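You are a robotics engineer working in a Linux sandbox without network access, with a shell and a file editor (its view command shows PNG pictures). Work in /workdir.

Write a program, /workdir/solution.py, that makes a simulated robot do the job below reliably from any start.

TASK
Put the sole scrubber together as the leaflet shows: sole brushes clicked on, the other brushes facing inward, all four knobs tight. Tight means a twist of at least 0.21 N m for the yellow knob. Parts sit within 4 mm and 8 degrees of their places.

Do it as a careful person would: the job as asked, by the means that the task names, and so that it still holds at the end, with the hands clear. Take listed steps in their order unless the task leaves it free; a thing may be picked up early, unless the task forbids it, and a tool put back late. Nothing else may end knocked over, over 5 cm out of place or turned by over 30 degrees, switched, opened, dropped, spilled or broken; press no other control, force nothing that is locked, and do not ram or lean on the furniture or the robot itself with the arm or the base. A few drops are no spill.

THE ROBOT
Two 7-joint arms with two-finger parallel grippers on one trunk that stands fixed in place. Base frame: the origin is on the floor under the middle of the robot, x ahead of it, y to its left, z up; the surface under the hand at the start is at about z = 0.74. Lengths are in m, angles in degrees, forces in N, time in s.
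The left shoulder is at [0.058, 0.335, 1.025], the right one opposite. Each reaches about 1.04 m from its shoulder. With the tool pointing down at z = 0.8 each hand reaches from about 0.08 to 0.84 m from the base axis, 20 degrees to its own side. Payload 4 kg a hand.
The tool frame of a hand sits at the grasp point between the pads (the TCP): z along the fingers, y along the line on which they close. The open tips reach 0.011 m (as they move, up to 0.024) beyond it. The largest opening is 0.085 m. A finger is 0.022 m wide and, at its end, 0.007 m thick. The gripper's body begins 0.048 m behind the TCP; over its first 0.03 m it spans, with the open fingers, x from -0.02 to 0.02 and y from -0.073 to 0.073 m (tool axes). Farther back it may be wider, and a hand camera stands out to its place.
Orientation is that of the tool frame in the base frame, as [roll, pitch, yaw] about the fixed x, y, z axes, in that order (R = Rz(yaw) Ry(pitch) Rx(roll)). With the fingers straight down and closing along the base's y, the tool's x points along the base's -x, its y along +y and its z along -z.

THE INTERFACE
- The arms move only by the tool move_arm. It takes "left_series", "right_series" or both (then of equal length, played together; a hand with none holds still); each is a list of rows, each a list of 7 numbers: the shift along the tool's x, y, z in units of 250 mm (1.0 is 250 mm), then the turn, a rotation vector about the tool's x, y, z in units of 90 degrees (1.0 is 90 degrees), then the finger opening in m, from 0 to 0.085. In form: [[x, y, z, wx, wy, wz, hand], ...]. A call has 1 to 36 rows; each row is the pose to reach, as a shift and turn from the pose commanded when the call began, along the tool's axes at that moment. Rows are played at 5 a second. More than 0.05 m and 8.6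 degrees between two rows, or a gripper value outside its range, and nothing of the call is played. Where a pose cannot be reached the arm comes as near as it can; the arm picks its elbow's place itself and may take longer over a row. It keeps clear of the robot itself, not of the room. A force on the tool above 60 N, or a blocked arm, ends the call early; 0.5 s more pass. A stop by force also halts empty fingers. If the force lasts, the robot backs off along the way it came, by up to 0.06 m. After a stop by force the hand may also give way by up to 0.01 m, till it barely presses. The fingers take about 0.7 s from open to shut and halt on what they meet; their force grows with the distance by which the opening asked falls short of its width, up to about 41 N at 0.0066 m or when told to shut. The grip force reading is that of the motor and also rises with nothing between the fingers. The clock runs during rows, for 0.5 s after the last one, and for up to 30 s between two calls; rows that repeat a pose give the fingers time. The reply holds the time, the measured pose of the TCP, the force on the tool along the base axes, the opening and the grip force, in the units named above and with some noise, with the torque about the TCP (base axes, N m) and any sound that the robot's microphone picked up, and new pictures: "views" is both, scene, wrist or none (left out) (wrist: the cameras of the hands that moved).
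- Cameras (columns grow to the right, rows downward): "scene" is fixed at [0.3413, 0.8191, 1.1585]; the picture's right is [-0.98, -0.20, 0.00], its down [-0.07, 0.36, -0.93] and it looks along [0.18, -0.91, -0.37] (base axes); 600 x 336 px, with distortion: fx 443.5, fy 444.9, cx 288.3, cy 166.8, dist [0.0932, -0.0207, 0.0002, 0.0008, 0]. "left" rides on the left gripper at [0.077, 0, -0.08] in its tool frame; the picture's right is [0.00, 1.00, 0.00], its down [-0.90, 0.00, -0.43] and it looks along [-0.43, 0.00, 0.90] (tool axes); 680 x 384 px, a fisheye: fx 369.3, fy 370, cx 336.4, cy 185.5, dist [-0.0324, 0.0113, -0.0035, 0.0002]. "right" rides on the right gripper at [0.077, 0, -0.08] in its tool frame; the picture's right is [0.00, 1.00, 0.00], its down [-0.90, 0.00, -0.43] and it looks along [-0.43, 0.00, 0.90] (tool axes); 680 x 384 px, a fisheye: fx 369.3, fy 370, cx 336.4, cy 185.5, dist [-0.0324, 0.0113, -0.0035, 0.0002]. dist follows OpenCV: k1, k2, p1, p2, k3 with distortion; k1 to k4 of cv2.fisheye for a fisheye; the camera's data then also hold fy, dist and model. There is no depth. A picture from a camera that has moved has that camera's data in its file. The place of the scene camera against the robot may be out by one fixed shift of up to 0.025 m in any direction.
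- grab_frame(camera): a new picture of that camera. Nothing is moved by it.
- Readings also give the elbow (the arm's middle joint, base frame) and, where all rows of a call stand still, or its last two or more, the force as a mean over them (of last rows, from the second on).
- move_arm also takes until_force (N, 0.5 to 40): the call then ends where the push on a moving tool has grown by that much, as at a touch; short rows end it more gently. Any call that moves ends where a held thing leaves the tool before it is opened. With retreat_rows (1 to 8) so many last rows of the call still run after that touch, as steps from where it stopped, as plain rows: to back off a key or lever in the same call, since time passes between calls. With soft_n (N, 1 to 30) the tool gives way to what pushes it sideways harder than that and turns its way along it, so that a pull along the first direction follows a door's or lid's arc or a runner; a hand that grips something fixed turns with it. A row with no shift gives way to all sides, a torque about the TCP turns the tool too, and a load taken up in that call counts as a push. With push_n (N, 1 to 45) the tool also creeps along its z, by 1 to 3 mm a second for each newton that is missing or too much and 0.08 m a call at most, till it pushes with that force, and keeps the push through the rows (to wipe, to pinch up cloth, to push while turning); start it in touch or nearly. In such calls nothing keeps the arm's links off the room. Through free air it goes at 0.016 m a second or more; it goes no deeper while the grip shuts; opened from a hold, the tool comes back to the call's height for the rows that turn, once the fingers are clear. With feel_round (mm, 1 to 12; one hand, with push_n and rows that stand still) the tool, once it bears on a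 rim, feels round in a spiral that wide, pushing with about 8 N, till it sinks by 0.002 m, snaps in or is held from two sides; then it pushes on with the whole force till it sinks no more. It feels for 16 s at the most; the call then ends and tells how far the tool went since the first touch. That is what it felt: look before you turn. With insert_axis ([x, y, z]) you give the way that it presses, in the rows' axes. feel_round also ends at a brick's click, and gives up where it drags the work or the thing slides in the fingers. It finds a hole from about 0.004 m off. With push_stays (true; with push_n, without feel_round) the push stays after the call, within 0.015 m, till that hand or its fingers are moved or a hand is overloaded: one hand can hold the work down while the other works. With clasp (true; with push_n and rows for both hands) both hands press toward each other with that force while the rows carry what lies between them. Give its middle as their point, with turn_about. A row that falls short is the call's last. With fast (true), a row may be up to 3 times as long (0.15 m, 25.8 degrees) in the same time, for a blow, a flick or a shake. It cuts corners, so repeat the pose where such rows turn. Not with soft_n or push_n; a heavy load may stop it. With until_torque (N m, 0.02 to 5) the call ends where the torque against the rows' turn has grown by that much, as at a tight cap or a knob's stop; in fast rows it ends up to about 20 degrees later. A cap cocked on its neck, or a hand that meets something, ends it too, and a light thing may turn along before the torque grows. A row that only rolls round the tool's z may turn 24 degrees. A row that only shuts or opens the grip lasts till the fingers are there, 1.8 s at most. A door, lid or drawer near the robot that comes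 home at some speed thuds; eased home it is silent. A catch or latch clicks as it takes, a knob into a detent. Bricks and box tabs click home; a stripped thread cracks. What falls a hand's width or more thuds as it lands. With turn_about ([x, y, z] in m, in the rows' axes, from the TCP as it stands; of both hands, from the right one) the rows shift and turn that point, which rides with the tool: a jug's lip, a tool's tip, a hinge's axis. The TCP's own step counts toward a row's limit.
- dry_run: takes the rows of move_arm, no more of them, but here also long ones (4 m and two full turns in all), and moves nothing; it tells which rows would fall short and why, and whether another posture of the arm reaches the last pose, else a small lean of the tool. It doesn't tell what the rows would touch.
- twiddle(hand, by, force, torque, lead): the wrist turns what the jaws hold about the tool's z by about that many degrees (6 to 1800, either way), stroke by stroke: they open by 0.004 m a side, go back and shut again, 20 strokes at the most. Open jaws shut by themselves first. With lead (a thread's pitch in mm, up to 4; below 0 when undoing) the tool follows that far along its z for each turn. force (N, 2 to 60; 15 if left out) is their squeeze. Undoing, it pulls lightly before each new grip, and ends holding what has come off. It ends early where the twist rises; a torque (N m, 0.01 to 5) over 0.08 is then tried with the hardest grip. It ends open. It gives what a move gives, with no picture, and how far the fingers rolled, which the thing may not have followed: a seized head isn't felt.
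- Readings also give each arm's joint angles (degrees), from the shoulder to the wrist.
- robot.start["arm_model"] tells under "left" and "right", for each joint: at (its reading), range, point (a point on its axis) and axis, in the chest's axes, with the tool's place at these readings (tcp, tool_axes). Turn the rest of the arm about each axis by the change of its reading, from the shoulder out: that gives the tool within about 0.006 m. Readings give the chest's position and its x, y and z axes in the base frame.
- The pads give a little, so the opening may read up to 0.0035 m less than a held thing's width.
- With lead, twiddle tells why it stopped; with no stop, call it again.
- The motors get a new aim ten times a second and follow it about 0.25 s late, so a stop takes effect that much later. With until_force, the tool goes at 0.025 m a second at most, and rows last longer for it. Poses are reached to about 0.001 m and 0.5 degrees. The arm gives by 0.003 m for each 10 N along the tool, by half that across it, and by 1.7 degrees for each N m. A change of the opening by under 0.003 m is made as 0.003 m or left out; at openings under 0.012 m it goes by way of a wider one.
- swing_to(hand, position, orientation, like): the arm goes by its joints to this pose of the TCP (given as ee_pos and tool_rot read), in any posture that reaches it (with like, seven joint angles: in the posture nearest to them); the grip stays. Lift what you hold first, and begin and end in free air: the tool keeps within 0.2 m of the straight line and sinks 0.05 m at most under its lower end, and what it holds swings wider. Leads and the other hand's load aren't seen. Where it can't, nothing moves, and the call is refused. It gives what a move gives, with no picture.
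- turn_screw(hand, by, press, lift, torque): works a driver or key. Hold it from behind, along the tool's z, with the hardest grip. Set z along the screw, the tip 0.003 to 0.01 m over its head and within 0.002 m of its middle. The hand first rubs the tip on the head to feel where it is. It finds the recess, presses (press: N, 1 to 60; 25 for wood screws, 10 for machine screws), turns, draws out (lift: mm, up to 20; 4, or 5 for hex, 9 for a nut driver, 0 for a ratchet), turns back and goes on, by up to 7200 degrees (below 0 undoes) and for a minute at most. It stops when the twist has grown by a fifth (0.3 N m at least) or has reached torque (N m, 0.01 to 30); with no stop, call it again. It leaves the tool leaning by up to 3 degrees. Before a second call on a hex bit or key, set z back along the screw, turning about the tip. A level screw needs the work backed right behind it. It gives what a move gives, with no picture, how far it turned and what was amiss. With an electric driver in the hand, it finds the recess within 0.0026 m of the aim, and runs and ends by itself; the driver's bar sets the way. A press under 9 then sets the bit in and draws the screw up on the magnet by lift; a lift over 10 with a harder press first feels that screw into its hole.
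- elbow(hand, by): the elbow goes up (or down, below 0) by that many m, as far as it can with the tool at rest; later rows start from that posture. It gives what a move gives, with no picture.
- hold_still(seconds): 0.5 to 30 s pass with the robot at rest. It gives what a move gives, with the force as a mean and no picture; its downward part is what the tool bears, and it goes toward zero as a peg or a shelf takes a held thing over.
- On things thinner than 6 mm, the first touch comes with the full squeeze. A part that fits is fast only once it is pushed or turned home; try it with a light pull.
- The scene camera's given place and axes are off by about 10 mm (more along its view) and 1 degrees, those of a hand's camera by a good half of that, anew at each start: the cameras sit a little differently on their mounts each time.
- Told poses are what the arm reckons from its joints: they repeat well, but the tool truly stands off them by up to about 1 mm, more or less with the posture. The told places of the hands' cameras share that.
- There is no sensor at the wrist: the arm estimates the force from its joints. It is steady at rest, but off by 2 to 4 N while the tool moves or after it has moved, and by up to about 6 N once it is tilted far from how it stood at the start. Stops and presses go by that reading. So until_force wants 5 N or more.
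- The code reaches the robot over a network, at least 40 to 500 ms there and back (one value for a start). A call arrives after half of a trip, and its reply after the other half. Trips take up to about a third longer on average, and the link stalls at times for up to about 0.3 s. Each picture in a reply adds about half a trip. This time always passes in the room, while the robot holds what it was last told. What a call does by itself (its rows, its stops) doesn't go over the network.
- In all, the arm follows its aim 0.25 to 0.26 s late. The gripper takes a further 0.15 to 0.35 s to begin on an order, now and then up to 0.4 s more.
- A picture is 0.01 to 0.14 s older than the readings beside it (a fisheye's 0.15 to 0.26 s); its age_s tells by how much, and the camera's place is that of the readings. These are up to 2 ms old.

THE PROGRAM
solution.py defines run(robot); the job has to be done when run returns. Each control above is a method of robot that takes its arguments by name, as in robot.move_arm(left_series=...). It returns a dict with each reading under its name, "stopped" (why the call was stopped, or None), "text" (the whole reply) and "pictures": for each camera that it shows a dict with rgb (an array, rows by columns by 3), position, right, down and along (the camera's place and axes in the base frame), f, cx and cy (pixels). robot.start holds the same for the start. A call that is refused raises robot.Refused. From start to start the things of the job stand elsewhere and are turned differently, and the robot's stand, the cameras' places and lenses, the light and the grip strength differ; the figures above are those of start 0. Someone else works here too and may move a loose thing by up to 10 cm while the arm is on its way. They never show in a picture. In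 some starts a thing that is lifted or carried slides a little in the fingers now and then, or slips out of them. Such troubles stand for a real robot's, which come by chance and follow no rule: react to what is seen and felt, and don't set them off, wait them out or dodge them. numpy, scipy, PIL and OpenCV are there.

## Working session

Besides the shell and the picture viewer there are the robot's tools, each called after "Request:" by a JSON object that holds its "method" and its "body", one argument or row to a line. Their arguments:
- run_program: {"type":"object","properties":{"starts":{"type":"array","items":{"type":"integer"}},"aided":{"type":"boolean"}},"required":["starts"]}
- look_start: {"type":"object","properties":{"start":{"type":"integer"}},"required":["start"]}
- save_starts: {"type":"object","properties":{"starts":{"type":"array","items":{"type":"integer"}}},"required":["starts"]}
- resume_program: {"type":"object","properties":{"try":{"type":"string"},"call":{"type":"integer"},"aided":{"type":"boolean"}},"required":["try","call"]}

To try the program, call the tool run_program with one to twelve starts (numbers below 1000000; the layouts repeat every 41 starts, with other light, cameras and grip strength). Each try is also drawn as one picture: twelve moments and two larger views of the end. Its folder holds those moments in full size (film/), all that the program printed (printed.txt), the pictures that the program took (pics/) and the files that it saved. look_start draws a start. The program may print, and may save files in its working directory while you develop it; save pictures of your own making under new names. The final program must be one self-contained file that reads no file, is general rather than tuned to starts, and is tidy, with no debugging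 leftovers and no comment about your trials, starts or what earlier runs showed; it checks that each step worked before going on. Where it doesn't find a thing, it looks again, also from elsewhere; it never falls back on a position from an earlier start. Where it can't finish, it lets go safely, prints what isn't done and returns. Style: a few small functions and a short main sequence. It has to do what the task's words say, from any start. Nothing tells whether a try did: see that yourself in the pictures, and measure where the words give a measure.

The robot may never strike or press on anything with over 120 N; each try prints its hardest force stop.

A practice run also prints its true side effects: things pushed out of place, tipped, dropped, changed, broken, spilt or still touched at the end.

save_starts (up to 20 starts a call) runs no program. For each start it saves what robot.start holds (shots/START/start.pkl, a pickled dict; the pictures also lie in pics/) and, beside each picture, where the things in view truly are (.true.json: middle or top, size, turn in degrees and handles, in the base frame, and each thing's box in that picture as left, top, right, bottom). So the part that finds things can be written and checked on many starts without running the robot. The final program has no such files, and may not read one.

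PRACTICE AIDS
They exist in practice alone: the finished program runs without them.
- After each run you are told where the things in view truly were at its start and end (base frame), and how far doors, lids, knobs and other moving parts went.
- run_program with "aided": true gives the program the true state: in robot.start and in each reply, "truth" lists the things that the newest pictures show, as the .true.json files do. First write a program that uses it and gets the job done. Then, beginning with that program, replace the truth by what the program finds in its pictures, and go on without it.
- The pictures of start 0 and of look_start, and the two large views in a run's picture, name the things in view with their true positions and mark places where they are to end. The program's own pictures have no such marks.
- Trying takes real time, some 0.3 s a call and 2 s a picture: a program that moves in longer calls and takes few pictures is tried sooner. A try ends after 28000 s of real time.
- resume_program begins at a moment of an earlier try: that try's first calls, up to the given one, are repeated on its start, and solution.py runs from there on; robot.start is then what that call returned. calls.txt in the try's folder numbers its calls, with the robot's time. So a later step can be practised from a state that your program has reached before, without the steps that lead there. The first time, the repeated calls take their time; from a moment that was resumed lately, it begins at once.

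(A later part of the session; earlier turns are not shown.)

```bash
cd /workdir; wc -l src/*.py; cat src/a_head.py src/b_parts.py src/e_plan.py
```

```text
   95 src/a_head.py
  206 src/b_parts.py
  333 src/c_vision.py
  159 src/d_arm.py
  189 src/e_plan.py
  120 src/f_bench.py
  333 src/g_job.py
 1435 total
"""Puts the sole scrubber together with two arms, in the order of its leaflet."""
from collections import namedtuple
from functools import lru_cache
from itertools import combinations, islice, product, takewhile

import cv2
import numpy as np
from numpy.linalg import inv, norm
from scipy.spatial.transform import Rotation

TABLE = 0.74
HOVER = 0.857       # what hangs above this height clears the posts
TRANSIT = 0.93      # swings begin and end above this height
WIDEST = 0.085
STEEPEST = 124      # fingers that work on the bench point at least so many degrees away from straight up
LEAD = 0.00125      # how far a knob sinks in a turn
ATTEMPTS = 12
FLOORS = TABLE + np.array([0, 0.014, 0.047])      # the table, the base's plate, the bristles of the sole brushes on it
X, Y, UP = np.eye(3)
ANY_WAY = np.eye(6)      # the three shifts and three turns that a fit may make
ON_TABLE, NO_WAY = ANY_WAY[:, [0, 1, 5]], ANY_WAY[:, :0]


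class Trouble(Exception):
    """A step did not work out."""


def require(condition, complaint):
    if not condition:
        raise Trouble(complaint)


# ---------------------------------------------------------------- geometry

def unit(vector):
    return np.asarray(vector, float) / max(norm(vector), 1e-9)


def rot(axis, degrees):
    return cv2.Rodrigues(unit(axis) * np.radians(degrees))[0]


def pose(position=(0, 0, 0), turn=np.eye(3)):
    matrix = np.eye(4)
    matrix[:3, :3], matrix[:3, 3] = turn, position
    return matrix


def carry(frame, points):
    return np.asarray(points) @ frame[:3, :3].T + frame[:3, 3]


def shifted(frame, shift):
    return pose(frame[:3, 3] + shift, frame[:3, :3])


def backed(tool, distance):
    return shifted(tool, -distance * tool[:3, 2])


def turned(frame, axis, degrees, about):
    """The frame turned round an axis through a point."""
    return pose(about, rot(axis, degrees)) @ shifted(frame, -about)


def turn_between(a, b):
    return np.degrees(norm(cv2.Rodrigues(a[:3, :3].T @ b[:3, :3])[0]))


def gap(a, b):
    return norm(a[:3, 3] - b[:3, 3])


def tilt(frame):
    return np.degrees(np.arccos(np.clip(frame[2, 2], -1, 1)))


def heading(frame):
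    return np.degrees(np.arctan2(frame[1, 0], frame[0, 0]))


def down(yaw, pitch=0.0):
    """Fingers down, camera on the side of yaw, fingertips leaning toward that side by pitch."""
    return rot(UP, yaw) @ np.diag([1.0, -1.0, -1.0]) @ rot(Y, pitch)


def ways_of(tool, numbers):
    """Some of the shifts along a tool's axes (0 to 2) and of the turns round them (3 to 5)."""
    return np.kron(np.eye(2), tool[:3, :3])[:, numbers]


def ramp(value, low, high):
    return np.clip((value - low) / (high - low), 0, 1)


# ---------------------------------------------------------------- the parts

class Solid:
    """An upright prism of one colour; its size and the middle of its underside are given in mm."""

    def __init__(self, colour, size, foot=(0, 0, 0), sides=4, facing=0):
        self.colour, self.half, self.facing = colour, np.array(size) / 2000, facing
        self.middle = np.array(foot) / 1000 + UP * self.half[2]
        angles = (np.arange(sides) + (sides == 4) / 2) * 2 * np.pi / sides
        ring = np.c_[np.cos(angles), np.sin(angles), 0 * angles] * (2 ** 0.5 if sides == 4 else 1)
        self.corners = self.middle + np.r_[ring - UP, ring + UP] * self.half
        grid = np.array(list(product(*(np.linspace(-1, 1, int(length / 6) + 2) for length in size))))
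        skin = grid[np.abs(grid).max(1) == 1]
        if sides != 4:
            skin[:, :2] /= np.maximum(norm(skin[:, :2], axis=1), 1)[:, None]
        self.skin = self.middle + skin * self.half


def spot(colour, diameter, place):
    """A round patch on the top of a part or, at height 0, on its underside."""
    return Solid(colour, (diameter, diameter, 0), place, 12, 1 if place[2] else -1)


POSTS = [(x, y) for y in (40, -64) for x in (-94.5, 94.5)]
STUDS = [(0, 33), (0, -57)]
MODELS = {
    'base': [Solid('green', (224, 220, 13)), Solid('green', (111, 26, 39), (0, 93, 0)),
             spot('hole', 12, (-47, -98, 13.5)), spot('hole', 12, (47, -98, 13.5)), spot('pale', 14, (0, -98, 13.5)),
             *[Solid(None, (8, 8, 104), (x, y, 0)) for x, y in POSTS]],
    'holder': [Solid('black', (108, 30, 20))],
    'cream sole brush': [Solid('cream', (29, 150, 14)), Solid('cream', (24, 145, 21), (0, 0, 12))],
    'black sole brush': [Solid('black', (29, 150, 13)), Solid('black', (23, 143, 21), (0, 0, 12))],
    'toe brush': [Solid('wood', (90, 13, 85)), Solid('red', (76, 18, 37), (0, -15.5, 42))],
    'sleeve': [spot('bore', 11, (0, 0, 38)), Solid(None, (20, 20, 38), sides=12)],
    'side brush': [Solid('wood', (22, 147, 39.5), (-14, 0, 0)), Solid('blue', (27, 136, 31), (11, 0, 4)),
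                   *[spot('hole', 11, (-14, y, z)) for y in (-52, 52) for z in (0, 39.5)]],
    'knob': [Solid('yellow', (33, 33, 12), (0, 0, 7), 6), Solid('yellow', (21, 21, 7), sides=12),
             spot('hole', 9, (0, 0, 19)), spot('hole', 9, (0, 0, 0))],
}
BASE, HOLDER, CREAM, BLACK, TOE, SLEEVE, SIDE, KNOB = MODELS
FALLEN_SLEEVE = [Solid('shine', (13, 13, 38), (-4, 0, 0), 12), MODELS[SLEEVE][1]]      # it mirrors the ceiling
PERIOD = {HOLDER: 180, CREAM: 180, BLACK: 180, SLEEVE: 30, KNOB: 60}      # a turn that leaves it looking the same

# The leaflet: each part, its place on the base, and how far it slides down into that place.
Seat = namedtuple('Seat', 'kind frame slide')
LEAFLET = [Seat(kind, pose(np.array(place) / 1000, rot(UP, yaw)), slide / 1000) for kind, place, yaw, slide in [
    (CREAM, (0, -12, 14), 0, 7),
    *[(BLACK, (x, -12, 14), 0, 7) for x in (47, -47)],
    (TOE, (0, 93, 18), 0, 22),
    *[(SLEEVE, (x, y, 14), 0, 90) for x, y in POSTS],
    *[(SIDE, (x, -12, 53), yaw, 51) for x, yaw in ((80.5, 180), (-80.5, 0))],
    *[(KNOB, (x, y, 100), 0, 4) for x, y in POSTS]]]


class Part:
    """A thing of a kind at a pose, and how many points of its outline were shown and hit when it was last seen."""

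    def __init__(self, kind, frame, shape=None):
        self.kind, self.frame, self.shape = kind, frame, shape or MODELS[kind]
        self.hits = self.shown = 0

    @property
    def solids(self):
        return FALLEN_SLEEVE if self.kind == SLEEVE and self.frame[2, 2] < 0.7 else self.shape

    @property
    def match(self):
        return self.hits / max(self.shown, 1)

    @property
    def corners(self):
        return carry(self.frame, np.vstack([solid.corners for solid in self.solids]))

    @property
    def skin(self):
        return carry(self.frame, np.vstack([solid.skin for solid in self.solids if not solid.facing]))

    @property
    def middle(self):
        corners = self.corners
        return (corners.min(0) + corners.max(0)) / 2

    def distance(self, points):
        """How near the points come to the boxes round its solids; below 0 inside."""
        local = self.frame[:3, :3].T @ np.reshape(points - self.frame[:3, 3], (-1, 3)).T
        return min((np.abs(local - solid.middle[:, None]) - solid.half[:, None]).max(0).min(initial=1)
                   for solid in self.solids)


def resting(kind, turn, place=(0, 0), floor=TABLE):
    """A part turned like that, on a floor (a toe brush only stands in its holder) with its middle over place."""
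    part = Part(kind, pose(turn=turn))
    floor += 0.0035 * (kind == TOE and tilt(part.frame) < 1)
    part.frame[:3, 3] = *(place[:2] - part.middle[:2]), floor - part.corners[:, 2].min()
    return part


def toppled(part):
    return tilt(part.frame) > 35


def twins(kind, frame):
    """The poses in which a part lies just as it does in this one."""
    frames = [frame @ pose(turn=rot(UP, turn)) for turn in range(0, 360, PERIOD.get(kind, 360))]
    if kind in (SLEEVE, SIDE) and abs(frame[2, 2]) < 0.7:
        frames += [twin @ turned(np.eye(4), X, 180, UP * 0.0195) for twin in frames]
    return frames


def finger_reach(opening):
    """How far the fingertips stand beyond the TCP."""
    return 0.057 * np.sqrt(1 - ((opening / 2 - 0.0055) / 0.057) ** 2) - 0.033


@lru_cache(maxsize=None)
def hand_solids(millimetres):
    """Boxes round a gripper at that opening: six for the fingers, then its palm, wrist and camera."""
    half, tip = millimetres / 2, finger_reach(millimetres / 1000) * 1000
    knuckle = max(half + 32, 50)
    finger = [(22, half + 9, tip - 20, tip), (24, half + 15, tip - 40, tip - 20), (38, knuckle, -48, tip - 40)]
    return [*[Solid(None, (width, outer - half, front - back), (0, side * (outer + half) / 2, back))
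              for width, outer, back, front in finger for side in (1, -1)],
            Solid(None, (40, 2 * max(knuckle, 60), 120), (0, 0, -168)),
            Solid(None, (84, 84, 180), (0, 0, -248)), Solid(None, (60, 50, 62), (70, 0, -130))]


def hand(tool, opening):
    return Part('hand', tool, hand_solids(round(opening * 1000)))


# ---------------------------------------------------------------- rests and grips

# A way to lie on the table, upright first: the part's turn, the solids that show from above, and how to pinch it:
# the hand's yaw, the width between the pads, how high the fingertips end, and where, from the part's middle (mm).
Rest = namedtuple('Rest', 'turn telling yaw width lowest places', defaults=[(0,), 0, 0, 0, ()])
UPRIGHT, ENDS = np.eye(3), [(0, 48), (0, -48)]
RESTS = {
    BASE: [Rest(UPRIGHT)],
    HOLDER: [Rest(UPRIGHT)],
    CREAM: [Rest(UPRIGHT, (0,), 90, 28, 4, [(0, 0), (0, 12), (0, -12)]),
            Rest(rot(Y, 96), (0, 1), 90, 35, 6, ENDS), Rest(rot(Y, 180), (0,), 90, 28, 12, ENDS)],
    TOE: [Rest(UPRIGHT, (0, 1), 0, 32, 58, [(x, 0) for x in (0, 20, -20, 31, -31)]),
          Rest(rot(X, 90)), Rest(rot(X, 67)), Rest(rot(X, -90), (0, 1), 0, 37, 15, [(22, 18), (-22, 18)])],
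    SLEEVE: [Rest(UPRIGHT, (0,), 0, 20, 21, [(0, 0)]), Rest(rot(Y, 90), (0,), 0, 20, 1.5, [(0, 0)])],
    SIDE: [Rest(UPRIGHT, (0, 1), 90, 50, 12, [(0, 0), (0, 15), (0, -15)]),
           Rest(rot(Y, 90), (0,), 90, 40, 18, ENDS), Rest(rot(Y, -90), (1,), 90, 40, 6, ENDS)],
    KNOB: [Rest(UPRIGHT, (0,), 90, 31, 4, [(0, 0)]), Rest(rot(Y, 63), (0, 1), 0, 31, 2, [(2, 0)]),
           Rest(rot(Y, 90), (0, 1), 0, 31, 1.5, [(7, 0)]), Rest(rot(X, 90), (0, 1), 90, 31, 1.5, [(0, -7)]),
           Rest(rot(Y, 180), (0,), 90, 31, 1.5, [(0, 2), (0, -2)])],
}
RESTS[BLACK] = RESTS[CREAM]
TOE_BACK = 0.007      # from the middle of the toe brush's plate to its back

# A grip: the tool's pose in the part's frame, the width between the pads, the opening on the way in, a cost, what it is
# good for (to 'mount' the part, to 'pass' it to the other hand, or only to 'move' it), and how the pads square it up.
Grip = namedtuple('Grip', 'frame width opening cost use squaring', defaults=[np.eye(4)])


@lru_cache(maxsize=None)
def pinches(kind, number):
    """Grips from above on a part in one of its rests, straight down or leaning round the line of closing."""
    rest, small = RESTS[kind][number], kind in (KNOB, SLEEVE)
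    model, width, grips = resting(kind, rest.turn if small else rest.turn.round()), rest.width / 1000, []
    use, room = ('move' if small else 'pass', 0.014) if number else ('mount', 0.01)
    pitches = (0, 20, -20, 40, -40, 50, -50) if number else (0, 10, -10, 20, -20, 30, -30, 42, -42)
    for pitch, place, flip in product(pitches, rest.places, (0, 180)):
        turn = down(rest.yaw + flip, pitch)
        pad = np.array([*place, rest.lowest + np.abs(turn[2]) @ (11, 0, 10)]) / 1000 + UP * TABLE
        tool = pose(pad - turn[:, 2] * (finger_reach(width) - 0.01), turn)
        if Part('hand', tool, hand_solids(rest.width)[6:]).distance(model.skin) > 0.004:
            frame = inv(model.frame) @ tool
            cost = (180 - tilt(frame)) / 10 if use == 'move' else abs(pitch) / 30 + 0.3 * any(place)
            grips.append(Grip(frame, width, width + room, cost, use))
    return grips


@lru_cache(maxsize=None)
def makeshifts(kind):
    """Pinches for moving an upright brush that is far off or hemmed in: askew, high up or near an end."""
    grips = []
    for grip, roll in product(pinches(kind, 0)[:2], (10, -10, 20, -20)):
        slope, askew = np.sin(np.radians(abs(roll))), turned(np.eye(4), X, roll, UP * 0.012)
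        frame = shifted(grip.frame @ askew, UP * slope * 0.025)
        grips.append(Grip(frame, grip.width + slope * 0.008, grip.opening + slope * 0.03, 2 + abs(roll) / 10, 'move', askew))
    for grip, (along, up) in product(pinches(kind, 0)[::3] if kind != TOE else [], ((0, 0.014), (0.04, 0), (-0.04, 0))):
        grips.append(grip._replace(frame=shifted(grip.frame, (0, along, up)), cost=grip.cost + 2, use='move'))
    return grips


@lru_cache(maxsize=None)
def spans():
    """Grips on the back of the toe brush, across its whole length, which the fingers only just span."""
    return [Grip(pose((x, TOE_BACK - 0.009 + finger_reach(WIDEST), 0.0425), rot(X, -90) @ down(yaw)),
                 WIDEST, WIDEST, 1 + abs(x) * 80, 'pass') for x in (0, 0.008, -0.008, 0.016, -0.016) for yaw in (0, 180)]


def grips_on(part):
    """The grips of the rest that the part's pose is nearest to."""
    number = int(np.argmax([rest.turn[2] @ part.frame[2, :3] for rest in RESTS[part.kind]]))
    if part.kind in (KNOB, SLEEVE):
        return pinches(part.kind, number)
    if part.kind == TOE and number in (1, 2):
        return spans() + pinches(TOE, 0) + makeshifts(TOE)
    return pinches(part.kind, number) if number else pinches(part.kind, 0) + makeshifts(part.kind)


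# ---------------------------------------------------------------- planning

Way = namedtuple('Way', 'cost arm grip frame')      # an arm has a grip on a part that is at a frame
Route = namedtuple('Route', 'cost pick put')


def cheapest(choices):
    return min((choice for choice in choices if choice and choice[0] < np.inf), key=lambda choice: choice[0], default=None)


def without(things, *parts):
    return [thing for thing in things if thing not in parts]


def points_near(place, things):
    """Points on the things that a hand at that place could meet."""
    points = np.vstack([np.zeros((0, 3))] + [thing.skin for thing in things])
    return points[(norm(points - place, axis=1) < 0.22) & (points[:, 2] > TABLE + 0.002)]


def crowding(tool, opening, points):
    """A cost that grows as a hand that comes to a pose nears the points, and is infinite if it meets them or the table."""
    gripper = hand(tool, opening)
    if gripper.corners[:, 2].min() < TABLE:
        return np.inf
    room = min(gripper.distance(points), 0.02)
    if room > 0.0005 and tilt(tool) < 175:
        room = min(room, hand(backed(tool, 0.055), opening).distance(points))
    return 0.008 / (room + 0.004) if room > 0.0005 else np.inf


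def ways(arms, part, grips, things):
    """The easiest way for each arm and grip to hold a part among the things, and to lift it clear."""
    points, frames = points_near(part.middle, without(things, part)), twins(part.kind, part.frame)
    rise = UP * (HOVER - part.corners[:, 2].min())
    for grip, arm in product(grips, arms):
        tools = [(frame @ grip.frame, frame) for frame in frames if tilt(frame @ grip.frame) > STEEPEST]
        strains = [(arm.strain(shifted(tool, rise)), tool, frame) for tool, frame in tools]
        best = Way(np.inf, arm, grip, None)
        for strain, tool, frame in sorted(strains, key=lambda entry: entry[0]):
            if grip.cost + strain + 0.5 < best.cost and arm.strain(tool) < np.inf:
                best = cheapest([best, Way(grip.cost + strain + crowding(tool, grip.opening, points), arm, grip, frame)]) or best
        if best.cost < np.inf:
            yield best


def seat_ways(arms, seat, base, things):
    """The ways to put a part into its seat; a knob has to be held from straight above."""
    grips = [grip for grip in pinches(seat.kind, 0) if seat.kind != KNOB or tilt(grip.frame) > 179]
    return ways(arms, Part(seat.kind, base.frame @ seat.frame), grips, things)


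def pick_ways(arms, part, things):
    return ways(arms, part, grips_on(part), things)


def same_hand(picks, puts):
    """The cheapest route by one arm with one grip."""
    return cheapest(Route(pick.cost + put.cost, pick, put) for pick, put in product(picks, puts)
                    if pick.arm is put.arm and pick.grip is put.grip)


def meeting(giver, given, taker, taken):
    """The cost and the pose of a part in mid-air where one arm can take it from the other by these grips."""
    first, second = given[:3, 2], taken[:3, 2]
    across, below = unit(first - second), unit(first + second)
    choices = []
    for yaw, lean, x in product((0, 20, -20), (0, 20, 40), (0.5, 0.56)):
        turn = rot(UP, yaw) @ rot(Y, -lean) @ np.c_[-Y * giver.sign, -UP, X * giver.sign]
        frame = pose((x, 0, 0.99), turn @ np.c_[across, below, np.cross(across, below)].T)
        cost = giver.strain(frame @ given) + taker.strain(frame @ taken) + taker.strain(backed(frame @ taken, 0.13))
        choices.append((cost, frame))
    return cheapest(choices) or (np.inf, None)


def two_hands(picks, puts):
    """The cheapest route with a pick by one arm and a put by the other, with room for both hands on the part."""
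    best = Route(np.inf, None, None)
    for pick, put in sorted(product(picks, puts), key=lambda pair: pair[0].cost + pair[1].cost):
        given, taken, cost = pick.grip, put.grip, pick.cost + put.cost
        if pick.arm is not put.arm and cost + 2 < best.cost and -0.9 < given.frame[:3, 2] @ taken.frame[:3, 2] < 0.6:
            room = hand(taken.frame, taken.opening).distance(hand(given.frame, given.opening).skin)
            if room > 0.006:
                cost += 0.02 / room + meeting(pick.arm, given.frame, put.arm, taken.frame)[0]
                best = cheapest([best, Route(cost, pick, put)]) or best
    return cheapest([best])


def route(picks, puts):
    """The cheapest route by one hand or, for a brush that has toppled, by two."""
    return same_hand(picks, puts) or two_hands([pick for pick in picks if pick.grip.use == 'pass'], puts)


def free_places(area, kind, turn, things, margin):
    """Parts of a kind on bare spots between two corners of the bench, those before the robot's middle first."""
    for spot in sorted(plane(*area, 0.02, TABLE).reshape(-1, 3), key=lambda spot: norm(spot[:2] - (0.5, 0))):
        points = points_near(spot, things)
        if norm(points[:, :2] - spot[:2], axis=1).min(initial=1) > margin + 0.012:
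            for yaw in range(0, PERIOD.get(kind, 360) if turn is UPRIGHT else 360, 30):
                part = resting(kind, rot(UP, yaw) @ turn, spot)
                if np.all(np.abs(part.corners[:, :2] - np.clip(part.corners[:, :2], *area)) < 0.015):
                    if part.distance(points) > margin:
                        yield part


def handy(arms, part, things, puts):
    """Whether a part can be mounted from where it lies or, if it is a small one that has toppled, be stood up."""
    picks = list(pick_ways(arms, part, things))
    if part.kind in (KNOB, SLEEVE) and toppled(part):
        return any(tilt(pick.grip.frame) > STEEPEST for pick in picks)
    return bool(route(picks, puts))


def removal(bench, kind, picks, base, shunned=()):
    """A bare place and a route to it by one of the picks; it keeps clear of the scrubber with its base at that pose."""
    seats, things = [seat for seat in bench.unfilled if seat.kind == kind], [*bench.things, base, *shunned]
    finished = things + [Part(seat.kind, base.frame @ seat.frame) for seat in bench.unfilled]
    earlier = [base] + [Part(seat.kind, base.frame @ seat.frame) for seat in takewhile(lambda seat: seat.kind != kind, LEAFLET)]
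    puts = [way for seat in seats for way in seat_ways(bench.arms, seat, base, earlier)]
    for choosy, rest, margin in product((True, False), RESTS[kind], (0.04, 0.022, 0.012)):
        frames = twins(kind, pose(turn=rest.turn))
        fitting = [pick for pick in picks if any(tilt(frame @ pick.grip.frame) > STEEPEST for frame in frames)][:8]
        for place in islice(free_places(bench.area, kind, rest.turn, finished, margin), 150 if fitting else 0):
            best = cheapest(same_hand([pick], ways([pick.arm], place, [pick.grip], things)) for pick in fitting)
            if best and (not choosy or handy(bench.arms, place, finished, puts)):
                return place, best
    raise Trouble(f'there is no room to put the {kind} down')


def within_reach(arms, base):
    """Whether the arms can get at the seats that are hardest to reach, with the base at that pose."""
    return all(any(seat_ways(arms, seat, base, [])) for seat in reversed(LEAFLET) if seat.kind in (KNOB, TOE))


def ahead_of(base, shift, things):
    """The things that the base would come too near if it were shifted so."""
    moved = Part(BASE, shifted(base.frame, shift))
    return [thing for thing in things if moved.distance(thing.skin) < min(0.012, base.distance(thing.skin) - 0.002)]


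def base_shift(bench):
    """A shift of the base that brings all its seats well within reach, short and with little in its way."""
    def bother(shift):
        weights = [{KNOB: 0.03, SLEEVE: 0.03}.get(part.kind, 0.08) for part in ahead_of(bench.base, shift, bench.loose)]
        return norm(shift * (1, 1.5, 1)) + sum(weights)

    shifts = [np.array([x, y, 0]) / 100 for x in range(-12, 0) for y in range(-6, 7)]
    for shift in sorted(shifts, key=bother):
        if not ahead_of(bench.base, shift, bench.holders):
            if within_reach(bench.arms, Part(BASE, shifted(bench.base.frame, shift + X * 0.008))):
                return shift
    raise Trouble('the base cannot be brought within reach')


def choose(bench):
    """The cheapest route of a part into one of the seats that come next in the leaflet, with that part and seat."""
    kind, things, choices = bench.unfilled[0].kind, bench.things, []
    picks = {part: list(pick_ways(bench.arms, part, things)) for part in bench.loose if part.kind == kind}
    require(picks, f'a {kind} is not in sight')
    for seat in (seat for seat in bench.unfilled if seat.kind == kind):
        puts = list(seat_ways(bench.arms, seat, bench.base, things))
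        choices += [(route(found, puts), part, seat) for part, found in picks.items()]
    return min((choice for choice in choices if choice[0]), key=lambda choice: choice[0].cost, default=None)


def in_the_way(bench, part, seat):
    """Another part that lies in the seat, or that could no longer be gripped with the seat filled."""
    things, filled = without(bench.things, part), bench.seated(seat)
    for other in without(bench.loose, part):
        room = filled.distance(other.skin)
        if room < 0.15 and any(pick_ways(bench.arms, other, things)):
            if room < 0.003 or not any(pick_ways(bench.arms, other, things + [filled])):
                return other


def first_to_move(bench, parts):
    """One of these parts that can be gripped or, if all are hemmed in, a neighbour that keeps the fingers off."""
    def free(part, *gone):
        return any(pick_ways(bench.arms, part, without(bench.things, *gone)))

    for count, part in product((0, 1, 2), parts):
        neighbours = sorted(without(bench.loose, part), key=lambda other: part.distance(other.skin))[:4]
        for gone in combinations(neighbours, count):
            if free(part, *gone):
                for other in filter(free, gone or [part]):
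                    return other
    raise Trouble(f'the {parts[0].kind} cannot be gripped where it is')
```

```bash
cd /workdir; cat src/g_job.py
```

```text
# ---------------------------------------------------------------- handling

def approach(bench, arm, part, grip):
    """Brings the open fingers close before a grip on a part, correcting the part's pose by sight."""
    arm.spread(grip.opening)
    overview = bench.look_from(arm, backed(part.frame @ grip.frame, 0.055))
    bench.check(part, [overview])
    arm.move(arm.above(backed(part.frame @ grip.frame, 0.055), HOVER))
    arm.move(backed(part.frame @ grip.frame, 0.055))
    bench.check(part, [overview, arm.look()], (8, 5, 3))
    arm.move(backed(part.frame @ grip.frame, 0.04))


def straddle(arm, toe, grip):
    """Gets the fingers over the toe brush's whole length: one pushes its foot while the other comes down past its head."""
    def stage(push, lean, height):
        tool = turned(shifted(grip.frame, Y * 0.004), -X, lean, Y * (TOE_BACK - 0.005))
        return toe.frame @ shifted(tool, (0, height, push))

    arm.move(stage(-0.005, 10, 0.015))
    require(not arm.feel(stage(-0.005, 10, 0)), 'a finger landed on something by the toe brush')
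    arm.move(stage(0.003, 10, 0), 0.002)
    arm.follow([stage(0.003 * (1 + share), 10 * (1 - share), 0) for share in np.linspace(0.05, 1, 20)], until_force=15)
    arm.feel(stage(0.006, 0, -0.004), 15)


def pick(bench, part, way):
    arm, grip, part.frame = way.arm, way.grip, way.frame
    bench.loose.remove(part)
    approach(bench, arm, part, grip)
    if grip.width == WIDEST:
        straddle(arm, part, grip)
    else:
        arm.reach_for(part, grip)
    arm.grasp(part, grip)
    arm.rise()


def check_in_hand(bench, arm, view):
    """Notes it if the held part has slid between the pads or, as only the other hand's camera shows, pivoted."""
    part, seen = arm.part, Part(arm.part.kind, arm.part.frame)
    slides, others = ([0], []) if view.lens is arm.lens else ([0, 2, 4], [arm.gripper()])
    if part.kind != SLEEVE:
        correct(seen, [view], bench.things + others, (40, 30, 20, 12, 7, 4, 3), ways_of(arm.tool, slides))
    if norm(seen.middle - part.middle) > 0.002 or turn_between(seen.frame, part.frame) > 1.5:
        part.frame, arm.hold = seen.frame, inv(arm.tool) @ seen.frame


def show(bench, arm):
    """Holds a brush before the other hand's camera, to see how it lies between the pads."""
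    if arm.part.kind not in (KNOB, SLEEVE):
        viewer = bench.other(arm)
        bench.send(arm, pose((0.58, 0.03 * arm.sign, 0.99), rot(X, -22 * arm.sign) @ down(0)))
        viewer.swing(backed(pose(arm.part.middle, rot(X, 45 * arm.sign) @ down(0)), 0.19))
        check_in_hand(bench, arm, viewer.look())


def take_over(taker, giver, grip):
    """Closes in on the part in the other hand, correcting its place by sight, and grips it."""
    part, views = giver.part, []
    for distance in (0.11, 0.055):
        taker.move(backed(part.frame @ grip.frame, distance))
        views.append(taker.look())
        correct(part, views, [giver.gripper()], (14, 9, 5, 3), ways_of(taker.tool, [0, 1]))
    taker.move(backed(part.frame @ grip.frame, 0.04))
    taker.reach_for(part, grip)
    taker.grasp(part, grip)


def hand_over(bench, giver, put):
    """Passes the held part to the other arm in mid-air."""
    taker, grip = put.arm, put.grip
    show(bench, giver)
    frame = meeting(giver, inv(giver.hold), taker, grip.frame)[1]
    require(frame is not None, f'the hands cannot meet on the {giver.part.kind}')
    beside = shifted(backed(frame @ grip.frame, 0.13), Y * taker.sign * 0.1)
    bench.send(giver, frame @ inv(giver.hold))
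    taker.spread(grip.opening)
    taker.swing(beside)
    try:
        take_over(taker, giver, grip)
    except Trouble:
        taker.move(backed(taker.tool, 0.05))
        taker.move(beside)
        raise
    giver.let_go(0.014)
    giver.move(backed(giver.tool, 0.05), 0.005)
    giver.move(shifted(backed(giver.tool, 0.05), Y * giver.sign * 0.1))


def put_down(bench, arm, base, shunned=()):
    """Lowers the held part onto a handy place, clear of the scrubber with its base at that pose, and lets go."""
    show(bench, arm)
    holds = [Way(cost, arm, arm.grip._replace(frame=backed(inv(arm.hold), slack)), None) for cost, slack in ((0, 0), (5, 0.01))]
    place, best = removal(bench, arm.part.kind, holds, base, shunned)
    goal = best.put.frame @ inv(arm.hold)
    bench.send(arm, goal)
    arm.move(arm.above(goal, HOVER))
    arm.move(shifted(goal, UP * 0.04))
    arm.feel(shifted(goal, -UP * 0.012))
    landed = gap(arm.tool, goal) < 0.01
    arm.let_go(0.012)
    arm.move(backed(arm.tool, 0.03), 0.01)
    arm.rise()
    require(landed, f'the {place.kind} did not come down as it should')
    bench.loose.append(place)
    return place


def relocate(bench, part, base):
    picks = sorted(pick_ways(bench.arms, part, bench.things), key=lambda way: way.cost)
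    way, former = removal(bench, part.kind, picks, base)[1].pick, Part(part.kind, part.frame)
    pick(bench, part, way)
    if toppled(put_down(bench, way.arm, base, [former])):
        take_stock(bench)


def base_grips(bench, shift):
    """Grips to draw the base by: on the middle stud of its near end or, once that is covered, on the brush there."""
    if bench.filled:
        return [grip._replace(frame=LEAFLET[0].frame @ grip.frame) for grip in pinches(CREAM, 0)]
    stud = min(np.array(STUDS) / 1000, key=lambda stud: carry(bench.base.frame, (*stud, 0))[0])
    frames = [pose((*stud, 0.0395), down(yaw)) for yaw in (0, 90, 180, 270)]
    return [Grip(frame, 0.008, 0.03, 3 - 3 * abs((bench.base.frame @ frame)[:3, 1] @ unit(shift)), 'mount')
            for frame in frames]


def drag_base(bench, shift):
    base, handle = bench.base, Part(BASE, bench.base.frame)
    way = cheapest(ways(bench.arms, handle, base_grips(bench, shift), bench.things))
    require(way, 'the base cannot be gripped')
    arm, grip = way.arm, way.grip
    approach(bench, arm, base, grip)
    arm.reach_for(base, grip)
    arm.grasp(handle, grip)
    start, arm.part = arm.tool, None
    arm.feel(shifted(start, shift), 38)
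    arm.feel(shifted(start, shift + unit(shift) * 0.004), 38)
    base.frame = shifted(base.frame, (arm.tool - start)[:3, 3] * (1, 1, 0))
    arm.let_go(0.02)
    arm.rise()
    bench.check(base, [arm.look()], (30, 20, 12, 7, 4, 3))


def bring_base_near(bench):
    """The knobs can only be turned from straight above, so a base that stands too far off is drawn nearer."""
    for _ in range(12):
        if within_reach(bench.arms, bench.base):
            return
        shift = base_shift(bench)
        ahead = ahead_of(bench.base, shift, bench.loose)
        if ahead:
            relocate(bench, first_to_move(bench, ahead), Part(BASE, shifted(bench.base.frame, shift)))
        else:
            drag_base(bench, shift)
    raise Trouble('the base is still out of reach')


# ---------------------------------------------------------------- assembling

def on_post(arm):
    """Whether the held knob is caught from both sides, as it is on a post; it ends midway between them."""
    start, stops = arm.tool, []
    for side in (0.009, -0.009):
        arm.feel(shifted(start, start[:3, 0] * side), stride=0.002)
        stops.append(arm.tool[:3, 3])
    arm.move(pose(np.mean(stops, 0), start[:3, :3]), 0.002)
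    return norm(stops[0] - stops[1]) < 0.006 and tilt(arm.tool) > 175


def click_on(arm, goal):
    """Presses the held sole brush onto its studs, feeling round for them if need be; tells whether it clicked."""
    arm.heard = ''
    for options in ({}, {'feel_round': 5}, {}):
        arm.feel(lowered(arm.tool, goal))
        arm.press(30, **options)
        if 'snap' in arm.heard:
            return True
    return False


def lowered(tool, goal):
    """The pose straight below the tool, a little deeper than the goal."""
    return shifted(tool, UP * (goal[2, 3] - 0.01 - tool[2, 3]))


def slide_on(arm, goal):
    """Lowers the held part onto its posts or into its slot, feeling round where it catches; tells whether it is home."""
    kind = arm.part.kind
    touched = arm.feel(shifted(arm.tool, -UP * 0.016), stride=0.001)
    for searches_left in (2, 1, 0):
        touched, height = touched or arm.feel(lowered(arm.tool, goal)), arm.tool[2, 3]
        if not touched or norm((arm.tool - goal)[:2, 3]) > 0.006 or turn_between(arm.tool, goal) > 6:
            return False
        if height - goal[2, 3] < (0.006 if kind == TOE else 0.011) and (kind != KNOB or on_post(arm)):
            return True
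        if not (searches_left and (arm.press(8, feel_round=4) or arm.tool[2, 3] < height - 0.02)):
            return False
        touched = False


def tighten(arm):
    """Runs the knob in the fingers down its thread till the twist is well over what counts as tight."""
    start, arm.part = arm.tool[:3, 3], None
    for turns in range(1, 11):
        arm.heard = ''
        stopped = arm.call('twiddle', hand=arm.side, by=360, force=15, torque=0.45, lead=LEAD * 1000)
        arm.opening = arm.width
        if 'torque asked for' in stopped:
            return turns
        require('thud' not in arm.heard, 'a knob came off its post')
        arm.feel(pose(start - UP * LEAD * min(turns, 5), down(heading(arm.tool))), stride=0.002)
    raise Trouble('a knob does not get tight')


def finish_step(bench, seat, arm):
    """Lets go of a part in its seat; a knob is tightened first, and a brush that does not click is looked at."""
    if seat.kind == KNOB:
        tighten(arm)
    else:
        arm.let_go()
    if seat.kind in (TOE, SIDE):
        arm.move(backed(arm.tool, 0.06), 0.01)
        seen = bench.seated(seat)
        fit([seen], [arm.look()], bench.things, (20, 14, 9, 5, 3), freedom=ways_of(seen.frame, [0, 1, 3, 5]))
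        miss = norm(seen.corners - bench.seated(seat).corners, axis=1).max()
        require(seen.match > 0.3 and miss < 0.011, f'the {seat.kind} is not where it should be')
    bench.filled.append(seat)
    bench.begun = None
    arm.rise()


def mount(bench, seat, way):
    """Takes the held part to its seat, lines it up by sight and puts it in."""
    arm, place = way.arm, inv(bench.base.frame) @ way.frame

    def goal(height=0.0):
        tool = bench.base.frame @ place @ inv(arm.hold)
        room = hand(tool, arm.width).distance(points_near(tool[:3, 3], bench.things))
        require(room > -0.002, f'the {seat.kind} has slid too far between the pads')
        return shifted(tool, UP * height)

    for attempt in range(4):
        if attempt or seat.kind == TOE:
            show(bench, arm)
        overview = bench.look_from(arm, goal())
        bench.check(bench.base, [overview])
        bench.begun = seat
        arm.move(arm.above(goal(), HOVER))
        arm.move(goal(seat.slide + 0.014))
        view = arm.look()
        check_in_hand(bench, arm, view)
        bench.check(bench.base, [overview, view], (8, 5, 3))
        arm.move(goal(seat.slide + 0.01))
        if (click_on if seat.kind in (CREAM, BLACK) else slide_on)(arm, goal()):
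            return finish_step(bench, seat, arm)
        arm.move(shifted(arm.tool, UP * (goal(seat.slide + 0.014) - arm.tool)[2, 3]), 0.01)
    raise Trouble(f'the {seat.kind} does not go into its place')


def resume_step(bench):
    """A part that has gone missing by its seat may be in it: it is felt for there, and its step is finished."""
    seat, bench.begun = bench.begun, None
    way = seat and bench.missing(seat.kind) and cheapest(seat_ways(bench.arms, seat, bench.base, bench.things))
    if way:
        arm, part, tool = way.arm, Part(seat.kind, way.frame), way.frame @ way.grip.frame
        arm.spread(way.grip.opening)
        bench.send(arm, tool)
        arm.move(arm.above(tool, HOVER + 0.02))
        arm.reach_for(part, way.grip)
        arm.grasp(part, way.grip)
        bench.begun = seat
        if seat.kind in (KNOB, SLEEVE):
            finish_step(bench, seat, arm)
        else:
            mount(bench, seat, way)


def fill_next_seat(bench):
    """Does the leaflet's next step, after moving what hinders it."""
    for _ in range(6):
        best, part, seat = choose(bench) or (None, None, bench.unfilled[0])
        hindrance = in_the_way(bench, part, seat)
        if best and not hindrance:
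            pick(bench, part, best.pick)
            if best.put.arm is not best.pick.arm:
                hand_over(bench, best.pick.arm, best.put)
            return mount(bench, seat, best.put)
        wanted = [hindrance] if hindrance else [part for part in bench.loose if part.kind == seat.kind]
        relocate(bench, first_to_move(bench, wanted), bench.base)
    raise Trouble(f'there is no way to bring a {seat.kind} to its place')


def free_hands(bench):
    """Takes the hands up, and puts down whatever they hold."""
    for arm in bench.arms:
        if arm.squeezing and not arm.part:
            arm.let_go(0.012)
        arm.rise()
    for arm in bench.arms:
        if arm.part:
            put_down(bench, arm, bench.base)


def assemble(bench):
    free_hands(bench)
    take_stock(bench)
    resume_step(bench)
    bring_base_near(bench)
    while bench.unfilled:
        fill_next_seat(bench)


def clear_off(bench):
    free_hands(bench)
    for arm in bench.arms:
        arm.park()


def persist(robot, bench, work, attempts):
    """Does some work, and begins it anew from where things stand whenever a step does not work out."""
    for _ in range(attempts):
        try:
            return work(bench)
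        except (Trouble, robot.Refused) as trouble:
            print(trouble)


def run(robot):
    bench = Bench(robot)
    persist(robot, bench, assemble, ATTEMPTS)
    persist(robot, bench, clear_off, 3)
    print('Not done: ' + ', '.join(seat.kind for seat in bench.unfilled) if bench.unfilled else 'The scrubber is together.')
```

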